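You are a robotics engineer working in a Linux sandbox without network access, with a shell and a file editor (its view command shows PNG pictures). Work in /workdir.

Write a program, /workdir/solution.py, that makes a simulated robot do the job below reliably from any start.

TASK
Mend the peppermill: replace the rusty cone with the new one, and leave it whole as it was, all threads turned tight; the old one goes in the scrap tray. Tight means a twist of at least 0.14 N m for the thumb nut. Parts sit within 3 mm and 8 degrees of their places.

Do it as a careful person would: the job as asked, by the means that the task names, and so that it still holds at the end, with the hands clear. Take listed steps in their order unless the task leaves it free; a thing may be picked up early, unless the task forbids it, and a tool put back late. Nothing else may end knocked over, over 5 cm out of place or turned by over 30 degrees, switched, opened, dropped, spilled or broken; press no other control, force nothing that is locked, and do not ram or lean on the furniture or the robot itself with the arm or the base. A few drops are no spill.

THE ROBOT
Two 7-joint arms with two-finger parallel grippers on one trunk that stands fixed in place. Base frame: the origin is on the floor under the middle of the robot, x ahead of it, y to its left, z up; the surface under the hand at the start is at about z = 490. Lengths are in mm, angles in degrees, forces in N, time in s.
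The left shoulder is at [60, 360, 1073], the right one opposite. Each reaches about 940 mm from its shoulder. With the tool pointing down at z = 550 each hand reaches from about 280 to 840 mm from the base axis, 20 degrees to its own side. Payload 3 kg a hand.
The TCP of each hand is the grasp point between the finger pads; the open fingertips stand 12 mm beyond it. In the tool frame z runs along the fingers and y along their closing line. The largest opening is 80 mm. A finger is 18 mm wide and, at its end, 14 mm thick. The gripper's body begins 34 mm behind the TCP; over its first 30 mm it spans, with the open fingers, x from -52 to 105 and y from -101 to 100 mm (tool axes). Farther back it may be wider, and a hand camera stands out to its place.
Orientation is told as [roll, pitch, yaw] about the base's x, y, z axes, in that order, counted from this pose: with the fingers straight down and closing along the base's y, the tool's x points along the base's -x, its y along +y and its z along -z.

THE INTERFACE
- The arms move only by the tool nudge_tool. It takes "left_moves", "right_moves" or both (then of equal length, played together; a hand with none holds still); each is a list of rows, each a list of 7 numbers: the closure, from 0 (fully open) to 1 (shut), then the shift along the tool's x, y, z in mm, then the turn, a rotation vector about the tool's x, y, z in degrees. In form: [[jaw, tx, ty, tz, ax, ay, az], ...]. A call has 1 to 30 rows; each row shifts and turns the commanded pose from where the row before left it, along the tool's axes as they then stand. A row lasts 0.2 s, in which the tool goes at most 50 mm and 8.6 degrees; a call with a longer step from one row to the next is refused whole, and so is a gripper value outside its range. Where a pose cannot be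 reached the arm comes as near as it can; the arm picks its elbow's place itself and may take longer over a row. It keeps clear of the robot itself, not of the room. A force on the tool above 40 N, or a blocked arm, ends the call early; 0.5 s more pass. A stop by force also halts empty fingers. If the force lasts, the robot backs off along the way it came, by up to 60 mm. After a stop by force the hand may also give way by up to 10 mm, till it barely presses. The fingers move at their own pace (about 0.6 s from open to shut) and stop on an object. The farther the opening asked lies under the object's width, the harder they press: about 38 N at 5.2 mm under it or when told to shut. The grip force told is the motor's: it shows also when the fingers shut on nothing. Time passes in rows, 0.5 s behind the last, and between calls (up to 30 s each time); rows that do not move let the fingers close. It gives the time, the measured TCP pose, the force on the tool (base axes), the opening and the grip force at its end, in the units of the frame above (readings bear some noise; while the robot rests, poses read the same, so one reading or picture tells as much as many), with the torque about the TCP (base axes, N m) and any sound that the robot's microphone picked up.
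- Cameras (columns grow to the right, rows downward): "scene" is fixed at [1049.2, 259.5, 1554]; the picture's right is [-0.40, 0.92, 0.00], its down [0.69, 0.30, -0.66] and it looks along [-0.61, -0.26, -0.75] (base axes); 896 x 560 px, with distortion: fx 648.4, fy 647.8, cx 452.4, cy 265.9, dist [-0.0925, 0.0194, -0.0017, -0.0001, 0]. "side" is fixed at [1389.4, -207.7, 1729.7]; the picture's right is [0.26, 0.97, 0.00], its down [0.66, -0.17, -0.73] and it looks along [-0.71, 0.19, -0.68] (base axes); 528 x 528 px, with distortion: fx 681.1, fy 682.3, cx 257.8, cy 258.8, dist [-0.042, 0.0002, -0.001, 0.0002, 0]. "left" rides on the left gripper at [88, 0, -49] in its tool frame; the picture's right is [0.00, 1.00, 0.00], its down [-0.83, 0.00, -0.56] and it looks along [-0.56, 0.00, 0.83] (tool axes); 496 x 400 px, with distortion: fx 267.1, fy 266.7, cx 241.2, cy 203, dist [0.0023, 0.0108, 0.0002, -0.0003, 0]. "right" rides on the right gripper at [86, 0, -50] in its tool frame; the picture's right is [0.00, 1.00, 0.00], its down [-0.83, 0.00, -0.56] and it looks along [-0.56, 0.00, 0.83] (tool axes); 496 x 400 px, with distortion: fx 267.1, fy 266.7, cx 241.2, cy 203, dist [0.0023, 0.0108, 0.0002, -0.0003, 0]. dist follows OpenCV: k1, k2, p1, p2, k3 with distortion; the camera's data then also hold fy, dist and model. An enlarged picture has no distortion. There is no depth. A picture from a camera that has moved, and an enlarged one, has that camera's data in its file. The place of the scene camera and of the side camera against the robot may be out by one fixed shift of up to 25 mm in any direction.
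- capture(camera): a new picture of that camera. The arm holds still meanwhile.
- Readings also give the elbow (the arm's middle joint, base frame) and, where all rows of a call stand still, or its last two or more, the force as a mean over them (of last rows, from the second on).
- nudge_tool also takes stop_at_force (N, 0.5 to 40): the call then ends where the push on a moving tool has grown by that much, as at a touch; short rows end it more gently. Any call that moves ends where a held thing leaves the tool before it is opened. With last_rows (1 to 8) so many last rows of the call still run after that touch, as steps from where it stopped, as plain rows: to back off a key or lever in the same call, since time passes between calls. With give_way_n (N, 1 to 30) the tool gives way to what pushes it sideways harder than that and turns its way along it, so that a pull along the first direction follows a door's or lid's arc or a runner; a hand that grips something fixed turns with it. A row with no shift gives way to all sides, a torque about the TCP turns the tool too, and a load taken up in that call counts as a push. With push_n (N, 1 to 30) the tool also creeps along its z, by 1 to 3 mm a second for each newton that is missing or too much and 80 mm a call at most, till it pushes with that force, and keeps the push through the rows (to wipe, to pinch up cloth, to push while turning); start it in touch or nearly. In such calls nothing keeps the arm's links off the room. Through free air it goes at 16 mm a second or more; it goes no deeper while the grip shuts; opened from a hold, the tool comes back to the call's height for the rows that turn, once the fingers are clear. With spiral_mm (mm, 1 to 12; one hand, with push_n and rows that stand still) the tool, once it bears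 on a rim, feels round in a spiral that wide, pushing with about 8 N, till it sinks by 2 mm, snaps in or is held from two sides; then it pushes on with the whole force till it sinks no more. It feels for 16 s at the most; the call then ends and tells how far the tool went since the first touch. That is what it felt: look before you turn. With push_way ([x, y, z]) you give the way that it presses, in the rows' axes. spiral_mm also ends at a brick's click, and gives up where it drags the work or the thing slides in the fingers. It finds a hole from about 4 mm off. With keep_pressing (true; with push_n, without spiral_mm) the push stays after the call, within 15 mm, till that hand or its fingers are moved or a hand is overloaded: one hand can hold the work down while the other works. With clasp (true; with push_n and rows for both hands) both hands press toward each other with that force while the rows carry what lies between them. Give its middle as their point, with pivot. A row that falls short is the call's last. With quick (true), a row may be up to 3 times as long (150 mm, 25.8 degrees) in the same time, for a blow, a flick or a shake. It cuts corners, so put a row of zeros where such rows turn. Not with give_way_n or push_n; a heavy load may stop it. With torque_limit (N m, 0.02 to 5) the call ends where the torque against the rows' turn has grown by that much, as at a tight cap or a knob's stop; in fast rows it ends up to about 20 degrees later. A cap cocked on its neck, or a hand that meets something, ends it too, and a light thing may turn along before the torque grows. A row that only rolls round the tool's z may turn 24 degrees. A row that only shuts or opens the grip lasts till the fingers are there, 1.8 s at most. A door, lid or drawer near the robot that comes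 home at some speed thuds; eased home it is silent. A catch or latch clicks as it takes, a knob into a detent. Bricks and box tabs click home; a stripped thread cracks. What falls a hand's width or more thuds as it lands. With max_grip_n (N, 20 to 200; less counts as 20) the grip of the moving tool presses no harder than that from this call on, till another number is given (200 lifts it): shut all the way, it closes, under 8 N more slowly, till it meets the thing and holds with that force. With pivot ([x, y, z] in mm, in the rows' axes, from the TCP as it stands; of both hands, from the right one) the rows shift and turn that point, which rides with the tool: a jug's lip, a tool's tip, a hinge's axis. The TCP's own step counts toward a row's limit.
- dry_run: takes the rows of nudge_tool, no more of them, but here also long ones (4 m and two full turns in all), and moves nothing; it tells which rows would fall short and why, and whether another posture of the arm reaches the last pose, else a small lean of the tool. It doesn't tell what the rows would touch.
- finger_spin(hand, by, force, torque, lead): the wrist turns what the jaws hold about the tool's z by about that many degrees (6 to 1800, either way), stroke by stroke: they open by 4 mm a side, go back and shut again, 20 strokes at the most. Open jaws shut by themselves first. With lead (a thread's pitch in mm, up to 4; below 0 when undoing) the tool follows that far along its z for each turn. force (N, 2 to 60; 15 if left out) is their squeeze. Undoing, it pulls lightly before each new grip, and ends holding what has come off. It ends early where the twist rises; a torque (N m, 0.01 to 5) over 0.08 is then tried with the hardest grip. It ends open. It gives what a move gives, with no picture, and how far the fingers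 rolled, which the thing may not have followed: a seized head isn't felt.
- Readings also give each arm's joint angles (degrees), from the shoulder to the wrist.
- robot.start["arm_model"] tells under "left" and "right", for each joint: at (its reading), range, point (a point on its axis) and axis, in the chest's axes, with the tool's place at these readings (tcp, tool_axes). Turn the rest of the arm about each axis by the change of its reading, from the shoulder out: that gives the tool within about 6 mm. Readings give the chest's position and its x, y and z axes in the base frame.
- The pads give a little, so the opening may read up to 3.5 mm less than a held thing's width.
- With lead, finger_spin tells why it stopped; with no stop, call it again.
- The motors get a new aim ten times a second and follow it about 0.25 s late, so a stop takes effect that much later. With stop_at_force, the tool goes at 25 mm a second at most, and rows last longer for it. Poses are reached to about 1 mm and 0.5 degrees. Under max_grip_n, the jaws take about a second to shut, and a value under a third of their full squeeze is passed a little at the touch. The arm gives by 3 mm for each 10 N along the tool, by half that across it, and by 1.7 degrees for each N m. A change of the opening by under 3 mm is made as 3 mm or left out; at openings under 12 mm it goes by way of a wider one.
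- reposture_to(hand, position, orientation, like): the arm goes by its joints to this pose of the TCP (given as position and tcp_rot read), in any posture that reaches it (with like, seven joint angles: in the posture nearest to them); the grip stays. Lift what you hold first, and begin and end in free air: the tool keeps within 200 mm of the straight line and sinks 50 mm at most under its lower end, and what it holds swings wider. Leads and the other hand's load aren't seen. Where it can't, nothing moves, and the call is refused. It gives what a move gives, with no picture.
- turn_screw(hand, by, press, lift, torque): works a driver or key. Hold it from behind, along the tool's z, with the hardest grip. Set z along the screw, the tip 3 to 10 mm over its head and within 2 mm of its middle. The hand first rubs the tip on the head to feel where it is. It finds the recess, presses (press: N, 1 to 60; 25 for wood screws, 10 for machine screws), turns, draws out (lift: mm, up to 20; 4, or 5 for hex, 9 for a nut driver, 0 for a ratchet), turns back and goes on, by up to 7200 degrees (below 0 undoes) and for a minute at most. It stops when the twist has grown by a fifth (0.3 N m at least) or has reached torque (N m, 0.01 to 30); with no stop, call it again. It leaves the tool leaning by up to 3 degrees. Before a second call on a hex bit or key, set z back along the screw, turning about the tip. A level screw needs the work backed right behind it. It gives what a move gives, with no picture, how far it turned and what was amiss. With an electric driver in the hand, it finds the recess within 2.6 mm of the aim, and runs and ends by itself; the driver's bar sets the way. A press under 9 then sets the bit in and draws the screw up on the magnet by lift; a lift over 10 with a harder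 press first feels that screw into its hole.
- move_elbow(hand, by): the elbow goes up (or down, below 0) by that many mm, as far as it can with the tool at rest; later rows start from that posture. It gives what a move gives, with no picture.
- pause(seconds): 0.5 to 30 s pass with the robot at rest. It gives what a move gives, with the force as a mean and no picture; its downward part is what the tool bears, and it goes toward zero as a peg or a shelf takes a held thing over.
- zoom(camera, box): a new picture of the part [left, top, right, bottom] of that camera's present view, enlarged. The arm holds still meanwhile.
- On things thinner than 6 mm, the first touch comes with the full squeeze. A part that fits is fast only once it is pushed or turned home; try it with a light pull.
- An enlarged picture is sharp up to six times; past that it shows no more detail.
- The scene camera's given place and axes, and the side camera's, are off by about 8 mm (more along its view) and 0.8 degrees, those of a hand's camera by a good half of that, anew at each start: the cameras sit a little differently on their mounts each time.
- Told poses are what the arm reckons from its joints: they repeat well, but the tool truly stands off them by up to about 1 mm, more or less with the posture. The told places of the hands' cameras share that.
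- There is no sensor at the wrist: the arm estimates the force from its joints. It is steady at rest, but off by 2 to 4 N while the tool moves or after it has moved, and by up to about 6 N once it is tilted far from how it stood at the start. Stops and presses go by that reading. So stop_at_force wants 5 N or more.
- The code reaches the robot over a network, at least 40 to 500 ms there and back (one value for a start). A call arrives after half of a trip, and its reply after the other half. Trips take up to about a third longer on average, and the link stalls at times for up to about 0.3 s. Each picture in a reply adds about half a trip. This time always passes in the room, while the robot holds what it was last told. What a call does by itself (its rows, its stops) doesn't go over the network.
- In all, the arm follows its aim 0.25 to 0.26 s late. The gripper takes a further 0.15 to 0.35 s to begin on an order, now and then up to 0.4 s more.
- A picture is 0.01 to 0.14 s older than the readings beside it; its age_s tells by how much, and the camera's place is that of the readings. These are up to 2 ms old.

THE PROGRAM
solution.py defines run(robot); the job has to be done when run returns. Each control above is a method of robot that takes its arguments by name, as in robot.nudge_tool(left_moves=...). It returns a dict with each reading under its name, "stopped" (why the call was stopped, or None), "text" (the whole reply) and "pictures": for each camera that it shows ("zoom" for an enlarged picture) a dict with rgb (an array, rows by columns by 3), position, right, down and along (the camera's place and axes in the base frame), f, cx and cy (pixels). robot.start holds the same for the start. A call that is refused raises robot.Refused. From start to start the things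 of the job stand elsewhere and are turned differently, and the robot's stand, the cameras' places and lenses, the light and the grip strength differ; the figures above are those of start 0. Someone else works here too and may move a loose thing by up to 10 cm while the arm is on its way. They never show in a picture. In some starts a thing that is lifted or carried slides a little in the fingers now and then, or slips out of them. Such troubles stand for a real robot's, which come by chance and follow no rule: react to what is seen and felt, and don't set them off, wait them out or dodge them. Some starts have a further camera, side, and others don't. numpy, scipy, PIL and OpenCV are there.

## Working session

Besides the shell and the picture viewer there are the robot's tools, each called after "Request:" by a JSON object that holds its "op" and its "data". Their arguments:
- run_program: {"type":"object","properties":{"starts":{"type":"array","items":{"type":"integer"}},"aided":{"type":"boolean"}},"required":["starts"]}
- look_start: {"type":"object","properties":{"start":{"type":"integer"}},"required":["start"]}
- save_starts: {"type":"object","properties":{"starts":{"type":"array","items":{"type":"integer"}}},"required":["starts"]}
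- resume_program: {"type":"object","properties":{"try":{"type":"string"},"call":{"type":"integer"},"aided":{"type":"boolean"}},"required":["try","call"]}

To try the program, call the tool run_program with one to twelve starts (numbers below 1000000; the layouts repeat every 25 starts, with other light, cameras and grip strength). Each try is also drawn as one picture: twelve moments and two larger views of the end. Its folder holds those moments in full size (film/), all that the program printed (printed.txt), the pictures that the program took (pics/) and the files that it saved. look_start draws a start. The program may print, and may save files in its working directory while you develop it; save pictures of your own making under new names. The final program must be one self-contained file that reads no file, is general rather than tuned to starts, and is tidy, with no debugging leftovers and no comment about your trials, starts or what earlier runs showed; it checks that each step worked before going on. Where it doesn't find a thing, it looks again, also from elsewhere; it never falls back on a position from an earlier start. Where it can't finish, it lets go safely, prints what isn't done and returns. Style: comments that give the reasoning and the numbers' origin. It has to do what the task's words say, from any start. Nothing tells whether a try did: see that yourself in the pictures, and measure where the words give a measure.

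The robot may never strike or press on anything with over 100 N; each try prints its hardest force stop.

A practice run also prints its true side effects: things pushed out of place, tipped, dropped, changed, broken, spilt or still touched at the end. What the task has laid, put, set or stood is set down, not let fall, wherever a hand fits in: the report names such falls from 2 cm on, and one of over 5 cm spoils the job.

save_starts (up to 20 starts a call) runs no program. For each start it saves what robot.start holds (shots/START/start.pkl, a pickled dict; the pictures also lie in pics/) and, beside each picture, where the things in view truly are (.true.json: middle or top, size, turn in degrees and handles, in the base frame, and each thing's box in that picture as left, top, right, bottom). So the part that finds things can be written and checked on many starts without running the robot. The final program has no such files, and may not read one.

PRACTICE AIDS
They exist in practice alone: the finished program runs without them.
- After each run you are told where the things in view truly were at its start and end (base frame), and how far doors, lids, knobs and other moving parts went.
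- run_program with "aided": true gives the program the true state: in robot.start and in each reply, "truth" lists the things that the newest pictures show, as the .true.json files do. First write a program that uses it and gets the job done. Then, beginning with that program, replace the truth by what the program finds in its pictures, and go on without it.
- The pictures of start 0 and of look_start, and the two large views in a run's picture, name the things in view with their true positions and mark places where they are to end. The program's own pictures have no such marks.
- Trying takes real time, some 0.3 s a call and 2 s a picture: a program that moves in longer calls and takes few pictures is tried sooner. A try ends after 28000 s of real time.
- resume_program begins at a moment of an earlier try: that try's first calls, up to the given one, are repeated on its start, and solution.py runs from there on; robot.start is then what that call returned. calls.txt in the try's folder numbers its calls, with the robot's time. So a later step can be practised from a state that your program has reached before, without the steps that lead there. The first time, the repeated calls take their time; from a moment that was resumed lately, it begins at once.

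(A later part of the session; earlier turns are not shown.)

```bash
cd /workdir; cat src/f_job.py | sed -n 1,460p
```

```text
# ------------------------------------------------------------------------------------- handling

HOVER = 55.0     # the TCP's height over a grip for the last look
ROOM = 14.0      # how much wider than a part the fingers open to take it or let it go
STROKE = 300.0   # the last joint runs through 328 degrees


def width_at(part, pose, grasp):
    return part.span(inv(grasp) @ pose)[1]


class Handler(Bench):
    """Taking parts and putting them down. After a Setback each step goes on from what is so."""

    def __init__(self, robot):
        super().__init__(robot)
        self.other = Arm(robot, 'right')
        self.yaws = {}   # how each part sat on the spindle at first
        self.failed = []   # the grasps that were tried in vain since the last good one

    def insist(self, step, *arguments):
        """Run a step, and run it again after each Setback."""
        for _ in range(10):
            try:
                return step(*arguments)
            except Setback as setback:
                print(f'Trying again: {setback}.')
        raise Failure('ten attempts failed')

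    # ----- choosing a grasp

    def grasps(self, part, pose, yaw=None):
        """Tool poses that hold an upright part, those nearest to this yaw of the tool first."""
        yaw = self.arm.coordinates(self.arm.aim)[3] if yaw is None else yaw
        for lean in (0, 10, -10, 20, -20) if part.shape is CONE else (0,):
            poses = [pose @ shift(z=part.grip) @ turn(z=skew) @ turn(y=lean) @ DOWN
                     for skew in part.skews]
            if part is not crank:
                poses.sort(key=lambda grasp: abs(self.arm.coordinates(grasp)[3] - yaw))
            yield from poses

    def over_spindle(self, part, grasp):
        """From a grasp of the seated part, the pose in which its foot is 5 mm over the tip."""
        return shift(z=SPINDLE_TIP + 5 - part.seat) @ grasp

    def seating(self, part, hold, exact=False):
        """The tool pose that seats a part held like this, turned as it was if that can be."""
        for yaw in sorted(range(0, 1 if exact else 360, part.period), key=lambda a: abs(wrap(a))):
            pose = self.mill @ shift(z=part.seat) @ turn(z=self.yaws[part] + yaw) @ inv(hold)
            if self.arm.reaches(pose) and self.arm.reaches(self.over_spindle(part, pose)):
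                return pose
        return None

    def fits(self, grasp, opening):
        """Whether the arm reaches a grasp and can come to it along the fingers."""
        return all(self.arm.reaches(pose) and self.clearance(pose, opening, load=False) > 0.3
                   for pose in (grasp @ shift(z=-back) for back in (0, 25, HOVER)))

    def opening_for(self, part, pose, grasp):
        """How far the fingers open for a grasp, less far where it is cramped; 0 if neither fits."""
        width = width_at(part, pose, grasp)
        return next((width + room for room in (ROOM, 6) if self.fits(grasp, width + room)), 0)

    def untried(self, pose):
        return not any(alike(pose, old) for old in self.failed)

    def feasible(self, part, pose, grasps):
        """Those of the grasps that the hand can take, and that are unlike the failed ones."""
        return (grasp for grasp in grasps if self.untried(grasp) and part.clears(inv(grasp) @ pose)
                and self.opening_for(part, pose, grasp))

    def proper_grasp(self, part, pose):
        """A grasp of a standing part from which it is seated, if it can be as it sat; or None."""
        if tilt(pose) > LEVEL:
            return None
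        # The nut is taken with the hand wound up for its first turn.
        wound = self.arm.middle_yaw(self.mill[:3, 3]) + STROKE / 2
        grasps = self.feasible(part, pose, self.grasps(part, pose, wound if part is nut else None))
        if part in (bridge, wheel, crank):
            return min(grasps, default=None, key=lambda grasp: [
                self.seating(part, inv(grasp) @ pose, exact) is None for exact in (True, False)])
        return next(grasps, None)

    def makeshift_grasp(self, part, pose):
        """Any grasp across a shank or bar of a part that lies tilted or cramped; or None.

        The hand leans toward the part's top as far as there is room, which makes it easier to
        stand the part up. From 100 degrees between the two on, the right hand has to help anyway.
        """
        # The pads hold a shank that lies 20 degrees askew, and the stubby nut however it lies.
        askews = range(-80, 81, 20) if part is nut else (0, 20, -20)
        choices = []
        for point, skews in part.handles:
            # A wider span would mean that a pad bears on something beside the handle.
            widest = width_at(part, pose, pose @ shift(*point) @ DOWN) + 6
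            for skew, lean, askew in itertools.product(skews, range(-180, 180, 8), askews):
                grasp = pose @ shift(*point) @ turn(z=skew) @ turn(y=lean) @ DOWN @ turn(x=askew)
                slant = tilt(grasp @ DOWN)
                cost = min(abs(lean), 100) + 0.3 * slant + 3 * abs(askew)
                # Up to 14 mm higher the very fingertips still pinch it.
                choices += [(cost + rise**3 / 20, shift(z=rise) @ grasp, widest)
                            for rise in (0, 3, 6, 8, 10, 12, 14) if slant < 50]

        def centred():
            for _, grasp, widest in sorted(choices, key=lambda choice: choice[0]):
                middle, width = part.span(inv(grasp) @ pose)
                if width < widest:
                    yield grasp @ shift(y=middle)

        return next(self.feasible(part, pose, centred()), None)

    def tight_grasp(self, part, pose):
        """The roomiest pinch with the last 2 mm of the fingertips, as in the hopper; or None.

        The model of the hand is on the large side, so 2 mm too little are worth a gentle try.
        """
        handle = pose @ shift(*part.handles[0][0])
        width = width_at(part, pose, handle @ DOWN)

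        def grasp_at(x):
            skew, lean, askew, aside, rise = x
            grasp = shift(z=rise) @ handle @ turn(z=skew) @ turn(y=lean) @ DOWN @ turn(x=askew)
            return grasp @ shift(aside, part.span(inv(grasp) @ pose)[0])

        def lack(x):
            grasp = grasp_at(x)
            if tilt(grasp @ DOWN) > 50 or not (self.arm.reaches(grasp) and self.untried(grasp)):
                return 100 + tilt(grasp @ DOWN)
            bite = width_at(part, pose, grasp @ shift(z=-2))
            room = min(self.clearance(grasp @ shift(z=-back), width + 6, load=False)
                       for back in (0, 15))
            return 2 * max(abs(bite - width) - 1, 0) - room

        ranges = [(0, 360), (-180, 180), (-20, 20), (-7, 7), (0, 18)]
        best = differential_evolution(lack, ranges, seed=0, maxiter=50, polish=False)
        return grasp_at(best.x) if best.fun < 2 else None

    # ----- taking

    def close_on(self, part, pose, grasp):
        """Come down around the part, shut the fingers and check that they hold it."""
        opening = self.arm.asked
        self.move(grasp @ shift(z=-28))
        # A touch on the last 3 mm is only the fingertips meeting what the part lies on.
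        if self.arm.feel(grasp, 7.0) and (inv(self.arm.aim) @ grasp)[2, 3] > 3:
            self.move(grasp @ shift(z=-HOVER))
            raise Setback(f'the fingers met something at the {part.name}')
        self.arm.play([grasp] * 2)
        self.arm.grip(0.0)
        # The pads give, and more so at their very tips.
        if not -5.5 < self.arm.opening - width_at(part, pose, grasp) < 3:
            self.arm.grip(opening)
            self.move(grasp @ shift(z=-HOVER))
            raise Setback(f'the fingers did not close on the {part.name}')
        self.note_hold(part, pose)

    def note_hold(self, part, pose):
        """Record that the fingers have shut on a part that was at this pose."""
        for known in self.stack, self.loose, self.lost:
            known.pop(part, None)
        self.held, self.hold, self.grip_width = part, inv(self.arm.pose) @ pose, self.arm.opening
        self.hold[1, 3] -= part.span(self.hold)[0]   # the pads draw it onto their middle plane
        self.makeshift = False

    def lift(self, goal):
        """Draw the held part up to the goal, and tell whether it came.

        If it binds, or the fingers have caught the mill, it is left where it was: a pull of 13 N
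        would lift the whole mill.
        """
        start = self.arm.aim
        stopped = self.arm.feel(goal, 10.0)
        self.check_fingers()
        if stopped:
            self.arm.feel(start, 10.0)
            self.let_go()
        return not stopped

    def take_off(self, part):
        """Lift a part off the spindle."""
        for _ in range(2):
            pose = self.place(part)
            grasp = next((g for g in self.grasps(part, pose) if self.arm.reaches(g)
                          and self.arm.reaches(self.over_spindle(part, g))), None)
            if grasp is None:
                raise Failure(f'the {part.name} is out of reach')
            self.arm.asked = width_at(part, pose, grasp) + ROOM
            self.travel(self.arm.within_reach(shift(z=LOOK_HEIGHT - part.seat - part.grip) @ grasp))
            self.see_mill()
            if part is crank:
                self.see_crank()
            change = self.place(part) @ inv(pose)
            if abs(bearing(change[:3, 0])) < 10:
                break
        seat = self.stack[part]
        self.close_on(part, self.place(part), change @ grasp)
        if not self.lift(self.over_spindle(part, self.arm.aim)):
            self.stack[part] = seat
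            raise Setback(f'the {part.name} binds on the spindle')

    def way_out(self, part, pose):
        """Where the shut fingertips can bear on a cramped part, and a 60 mm step into the open."""
        points, others = apply(pose, part.shape.points), self.things(but=[part, BOARD])

        def room(step, things):
            return min(shape.gap(apply(inv(at), points + step + [0, 0, 3])).min()
                       for shape, at in things)

        steps = [step for step in (60 * turn(z=way)[:3, 0] for way in ALL_ROUND)
                 if all(room(share * step, self.things(but=[part])) > 0 for share in (0.3, 0.6, 1))]
        # The palm needs 110 mm of room at most; beyond that, nearer to the robot is better.
        steps.sort(key=lambda step: apart(shift(*step) @ pose, shift(*self.arm.shoulder)) / 4
                   - min(room(step, others), 110))
        for steps, lean in itertools.product((steps[:6], steps[6:]), (0, -20, 20, 40, -40)):
            for step, (handle, _), yaw in itertools.product(steps, part.handles, ALL_ROUND):
                x, y, _ = apply(pose, handle)
                top = points[np.hypot(*(points[:, :2] - [x, y]).T) < 18, 2].max()
                touch = shift(x, y, top + 7) @ turn(z=yaw) @ turn(y=lean) @ DOWN @ shift(z=-12)
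                # The hand will go 8 mm lower than that, and the palm needs room to follow.
                if self.untried(touch) and all(
                        self.fits(at, 0) and self.gaps(apply(at, PALM.points)).min() > 10
                        for at in (shift(*(share * step)) @ touch for share in (0, 0.5, 1))):
                    return touch, step
        return None, None

    def drag(self, part, pose):
        """Draw a part into the open under the shut fingertips. Returns whether there was a way."""
        touch, step = self.way_out(part, pose)
        if touch is None:
            return False
        self.arm.asked = 0.0
        self.travel(touch @ shift(z=-HOVER))
        self.move(touch @ shift(z=-10))
        del self.loose[part]
        self.lost[part] = shift(*step / 2) @ pose
        self.failed.append(touch)
        if self.arm.feel(shift(z=-20) @ touch, 6.0, 10.0):
            # Another millimetre makes 3 N, and the pads grip better than the table does.
            self.move(shift(z=-1) @ self.arm.aim)
            self.arm.feel(shift(*step) @ self.arm.aim, 10.0)
        self.move(self.arm.aim @ shift(z=-HOVER))
        return True

    def raise_from(self, part, pose, grasp):
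        """Shut the fingers on a lying part and lift it clear."""
        # Unless the grasp succeeds, the fingers may have pushed the part anywhere.
        self.failed.append(grasp)
        self.lost[part] = pose
        self.close_on(part, pose, grasp)
        if not self.lift(self.arm.aim @ shift(z=-28)):
            self.lost[part] = pose
            raise Setback(f'the {part.name} did not come free')
        self.failed = []

    def fetch(self, part, pose):
        """Let the right hand bring a part in, or drag it. Returns whether it could get at it."""
        with self.right_hand():
            grasp = self.makeshift_grasp(part, pose)
            if grasp is None:
                return self.drag(part, pose)
            self.arm.asked = self.opening_for(part, pose, grasp)
            self.travel(grasp @ shift(z=-HOVER))
            self.raise_from(part, pose, grasp)
            self.makeshift = True
            return True

    def pick_up(self, part):
        """Take a part from where it lies, after a last look from close by."""
        for _ in range(8):
            just_found = part in self.lost
            if just_found:
                self.find_lost(part)
            if part not in self.loose:
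                return
            pose = self.loose[part]
            proper = self.proper_grasp(part, pose)
            grasp = self.makeshift_grasp(part, pose) if proper is None else proper
            if (grasp is None or len(self.failed) % 3 == 2) and self.drag(part, pose):
                continue
            if grasp is None and self.fetch(part, pose):
                continue
            if grasp is None:
                grasp = self.tight_grasp(part, pose)
            if grasp is None and not self.failed:
                raise Failure(f'the hand cannot get at the {part.name}')
            if grasp is None:   # only the grasps that have failed before are left
                self.failed = []
                continue
            self.arm.asked = self.opening_for(part, pose, grasp) or width_at(part, pose, grasp) + 6
            self.travel(grasp @ shift(z=-HOVER))
            seen = self.see_close(part, pose, 12)
            # The mill may hide a part from here that the search has just seen from elsewhere.
            if seen is None and not (just_found and apart(pose, self.mill) < 150):
                self.lost[part] = pose
                continue
            self.loose[part] = seen = pose if seen is None else seen
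            if apart(seen, pose) < 4 and abs(bearing((seen @ inv(pose))[:3, 0])) < 5:
                self.raise_from(part, seen, seen @ inv(pose) @ grasp)
                self.makeshift = proper is None
                return
        raise Setback(f'the {part.name} did not stay where it was seen')

    # ----- putting down

    def lower(self, goal, beyond=6.0):
        """Go down till the load meets something. Returns how far over the goal that was."""
        stopped = self.arm.feel(shift(z=-beyond) @ goal, 6.0, 10.0)
        self.check_fingers()
        return self.arm.pose[2, 3] - goal[2, 3] if stopped else -math.inf

    def let_go(self):
        """Open the fingers and draw them straight up off the part."""
        self.held = None
        self.arm.grip(self.grip_width + ROOM)
        self.move(self.arm.within_reach(shift(z=HOVER) @ self.arm.aim, 0))

    def footing(self, part):
        """How the held part is to meet a level top: as upright as the hand allows.

        Set on the edge of its foot and let go, it rocks upright. A cone's weight lies 13 mm over a
        foot of 17 mm radius, so it does so from up to 51 degrees; the others are about as steady.
        From a steeper lean it tips onto its side, and is then taken again from nearer its top.
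        """
        axis = np.cross(inv(self.hold)[:3, 2], [0, 0, -1])
        poses = []
        for lean in range(0, 181, 3):
            pose = turn(*(lean * axis / max(np.linalg.norm(axis), 1e-9)))
            pose = shift(z=-apply(pose, part.shape.points)[:, 2].min()) @ pose
            grasp = pose @ inv(self.hold)
            if tilt(grasp @ DOWN) < 48 and apply(grasp, PALM.points)[:, 2].min() > 2:
                poses.append(pose)
        heights = [apply(pose, part.shape.middle)[2] for pose in poses]
        for pose, height in zip(poses, heights):
            if tilt(pose) < 40 or height < min(heights) + 15:   # nothing is stood on end to topple
                return pose
        raise Failure(f'the {part.name} cannot be laid down')

    def free_place(self, part, footing):
        """Where to set the held part down like this, with room to take it again.

        Returns the tool's pose for that, and the pose in which the part will settle.
        """
        now = bearing((self.arm.aim @ self.hold @ inv(footing))[:3, 0])
        others = self.things(but=[BOARD])
        for spot, swing in itertools.product(self.spots, (0, 45, -45, 90, -90, 135, -135, 180)):
            place = shift(*spot, self.table()) @ turn(z=now + swing)
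            points, settled = apply(place @ footing, part.shape.points), place @ part.rest
            goal = place @ footing @ inv(self.hold)
            # If the part has slid up between the fingers, their tips meet the table first.
            tips = apply(goal, [(x, y, 12) for x in (-9, 9) for y in (-40, 40)])[:, 2].min()
            goal = shift(z=max(self.table() + 2 - tips, 0)) @ goal
            if (self.bare(points).min() > 25 and self.arm.slack(goal) > 40
                    and all(shape.gap(apply(inv(at), points)).min() > 50 for shape, at in others)
                    and self.fits(goal, self.grip_width + ROOM)
                    and self.clearance(shift(z=15) @ goal, 60, load=False) > 14
                    and next(self.feasible(part, settled, self.grasps(part, settled)), None)
                    is not None):
                return goal, settled
        raise Failure(f'there is no room for the {part.name}')

    def set_on_table(self, part):
        """Stand the held part on bare table near the mill."""
        # The two palms get past each other only if the hands come from nearly opposite sides.
        if tilt(self.hold @ DOWN) > 140 and self.arm.side == 'left' and self.turn_over(part):
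            return
        goal, settled = self.free_place(part, self.footing(part))
        # The last 50 mm are felt for, in case something has been put there.
        self.travel(shift(z=50) @ goal)
        stopped = self.arm.feel(shift(z=10) @ goal, 6.0)
        self.check_fingers()
        # A part that meets the table aslant rights itself in the fingers and comes down farther.
        # The fingertips stay 2 mm off the table, or they would scrape it as they open.
        beyond = np.clip(self.clearance(goal, self.grip_width, load=False) - 2, 0, 25)
        if stopped or self.lower(goal, beyond) > 8:
            self.spots = [spot for spot in self.spots if apart(shift(*spot), settled) > 40]
            self.move(shift(z=30) @ self.arm.aim)
            raise Setback(f'the {part.name} did not meet the table where it should')
        if self.makeshift:   # it may rock or roll when let go
            self.lost[part] = settled
        else:
            self.loose[part] = settled
        self.let_go()

    def unload(self):
        if self.held:
            self.set_on_table(self.held)

    def withdraw(self, goal):
        """Lay down what is still held, and take the open hand up and away to the goal."""
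        with contextlib.suppress(Failure):
            self.insist(self.unload)
        if self.held:   # there is no free place, so it is set on whatever is below
            self.arm.feel(shift(z=self.table() - self.arm.aim[2, 3]) @ self.arm.aim)
            self.lost[self.held], self.held = self.arm.pose @ self.hold, None
        self.arm.grip(min(self.arm.opening + ROOM, 80.0))
        rise = max(goal[2, 3] - self.arm.aim[2, 3], 0)
        self.arm.move(shift(z=min(rise, HOVER)) @ self.arm.aim,
                      self.arm.within_reach(shift(z=rise) @ self.arm.aim), goal)

    @contextlib.contextmanager
    def right_hand(self):
        """Work with the right hand while the left one waits. It ends by laying down its load."""
        self.withdraw(self.arm.aside)
        self.arm, self.other = self.other, self.arm
        try:
            yield
        finally:
            self.withdraw(self.arm.aside)
            self.arm, self.other = self.other, self.arm

    def turn_over(self, part):
        """Pass a part that is held from below to the right hand, which stands it on the table."""
        left, right = self.arm, self.other
        middle = np.array([self.mill[0, 3] - 200, 0, self.table() + 230])
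        # The left hand swings inward till the part's top faces the right hand.
        yaw, lean = min(itertools.product((90, -90), range(0, 91, 5)),
                        key=lambda a: (tool(middle, a[0], (-a[1], 0)) @ self.hold)[1, 2])
        self.travel(tool(middle, yaw))
        self.move(tool(middle, yaw, (-lean, 0)))
        self.renew_hold()
        pose = left.pose @ self.hold
        in_the_way = Shape(4.0, *finger_blocks(left.opening), *PALM.pieces)
        grasps = (pose @ shift(x, y, max(z, 11)) @ turn(z=skew) @ DOWN
                  for (x, y, z), skews in part.handles for skew in skews)
        grasp = max((g for g in grasps if right.reaches(g) and part.clears(inv(g) @ pose)),
                    key=lambda g: min(6, in_the_way.gap(apply(
                        inv(left.pose) @ g, hand_points(width_at(part, pose, g)))).min()),
                    default=None)
        if grasp is None:
            return False
        right.asked = width_at(part, pose, grasp) + ROOM
        if right.move(grasp @ shift(z=-120), grasp @ shift(z=-35)) or right.feel(grasp, 7.0):
            right.move(grasp @ shift(z=-120), right.aside)
            return False
        right.grip(0.0)
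        self.held = None
        left.grip(self.grip_width + ROOM)
        left.move(left.aim @ shift(z=-60), tool(middle + [0, 430, 100], 0))
        with self.right_hand():
            self.note_hold(part, pose)
            self.grip_width, self.makeshift = part.span(self.hold)[1], True
            self.move(tool(middle, right.coordinates(right.aim)[3]))
        return True

    def renew_hold(self):
        """For laying a part down the reckoned hold will do, if the camera cannot make it out."""
        with contextlib.suppress(Setback):
            self.see_hold()


# ------------------------------------------------------------------------------------------ job

TIGHT = 0.14   # N m


class Mender(Handler):
    """The steps of the job."""
```

Request:
{"op": "resume_program", "data": {"try": "056_start2047", "call": 120, "aided": true}}

```text
start 2047: the program ran to its end; ended at 1084 s after 131 calls; force stops 0; side effects: none; picture: runs/057_start2047/film.png
truly, at the start (base frame, mm): peppermill middle [770.0, 148.0, 866.0], turned -83.0 degrees; new cone middle [770.0, 343.0, 806.0], turned -66.0 degrees; mill bridge middle [775.0, 149.0, 908.0], turned -83.0 degrees; setting wheel middle [775.0, 149.0, 921.0], turned -83.0 degrees; mill crank middle [779.0, 109.0, 946.0], turned -83.0 degrees; thumb nut middle [775.0, 149.0, 951.0], turned -83.0 degrees; rusty cone middle [775.0, 149.0, 894.0], turned -83.0 degrees; scrap tray top [725.0, -28.0, 788.0], turned -90.0 degrees
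truly, at the end (base frame, mm): peppermill middle [771.0, 149.0, 866.0], turned -83.0 degrees; new cone middle [770.0, 343.0, 806.0], turned -66.0 degrees; mill bridge middle [776.0, 149.0, 908.0], turned -83.0 degrees; setting wheel middle [776.0, 150.0, 921.0], turned -84.0 degrees; mill crank middle [856.0, 5.0, 797.0], turned 97.0 degrees; thumb nut middle [600.0, 197.0, 781.0], turned 173.0 degrees; rusty cone middle [776.0, 149.0, 894.0], turned -84.0 degrees; scrap tray top [724.0, -30.0, 788.0], turned -91.0 degrees
Trying again: the arm fell short of its goal.
Trying again: the arm fell short of its goal.
Trying again: the arm fell short of its goal.
Trying again: the arm fell short of its goal.
Trying again: the arm fell short of its goal.
Trying again: the arm fell short of its goal.
Trying again: the arm fell short of its goal.
Trying again: the arm fell short of its goal.
Trying again: the arm fell short of its goal.
Trying again: the arm fell short of its goal.
Stopped ten attempts failed
```

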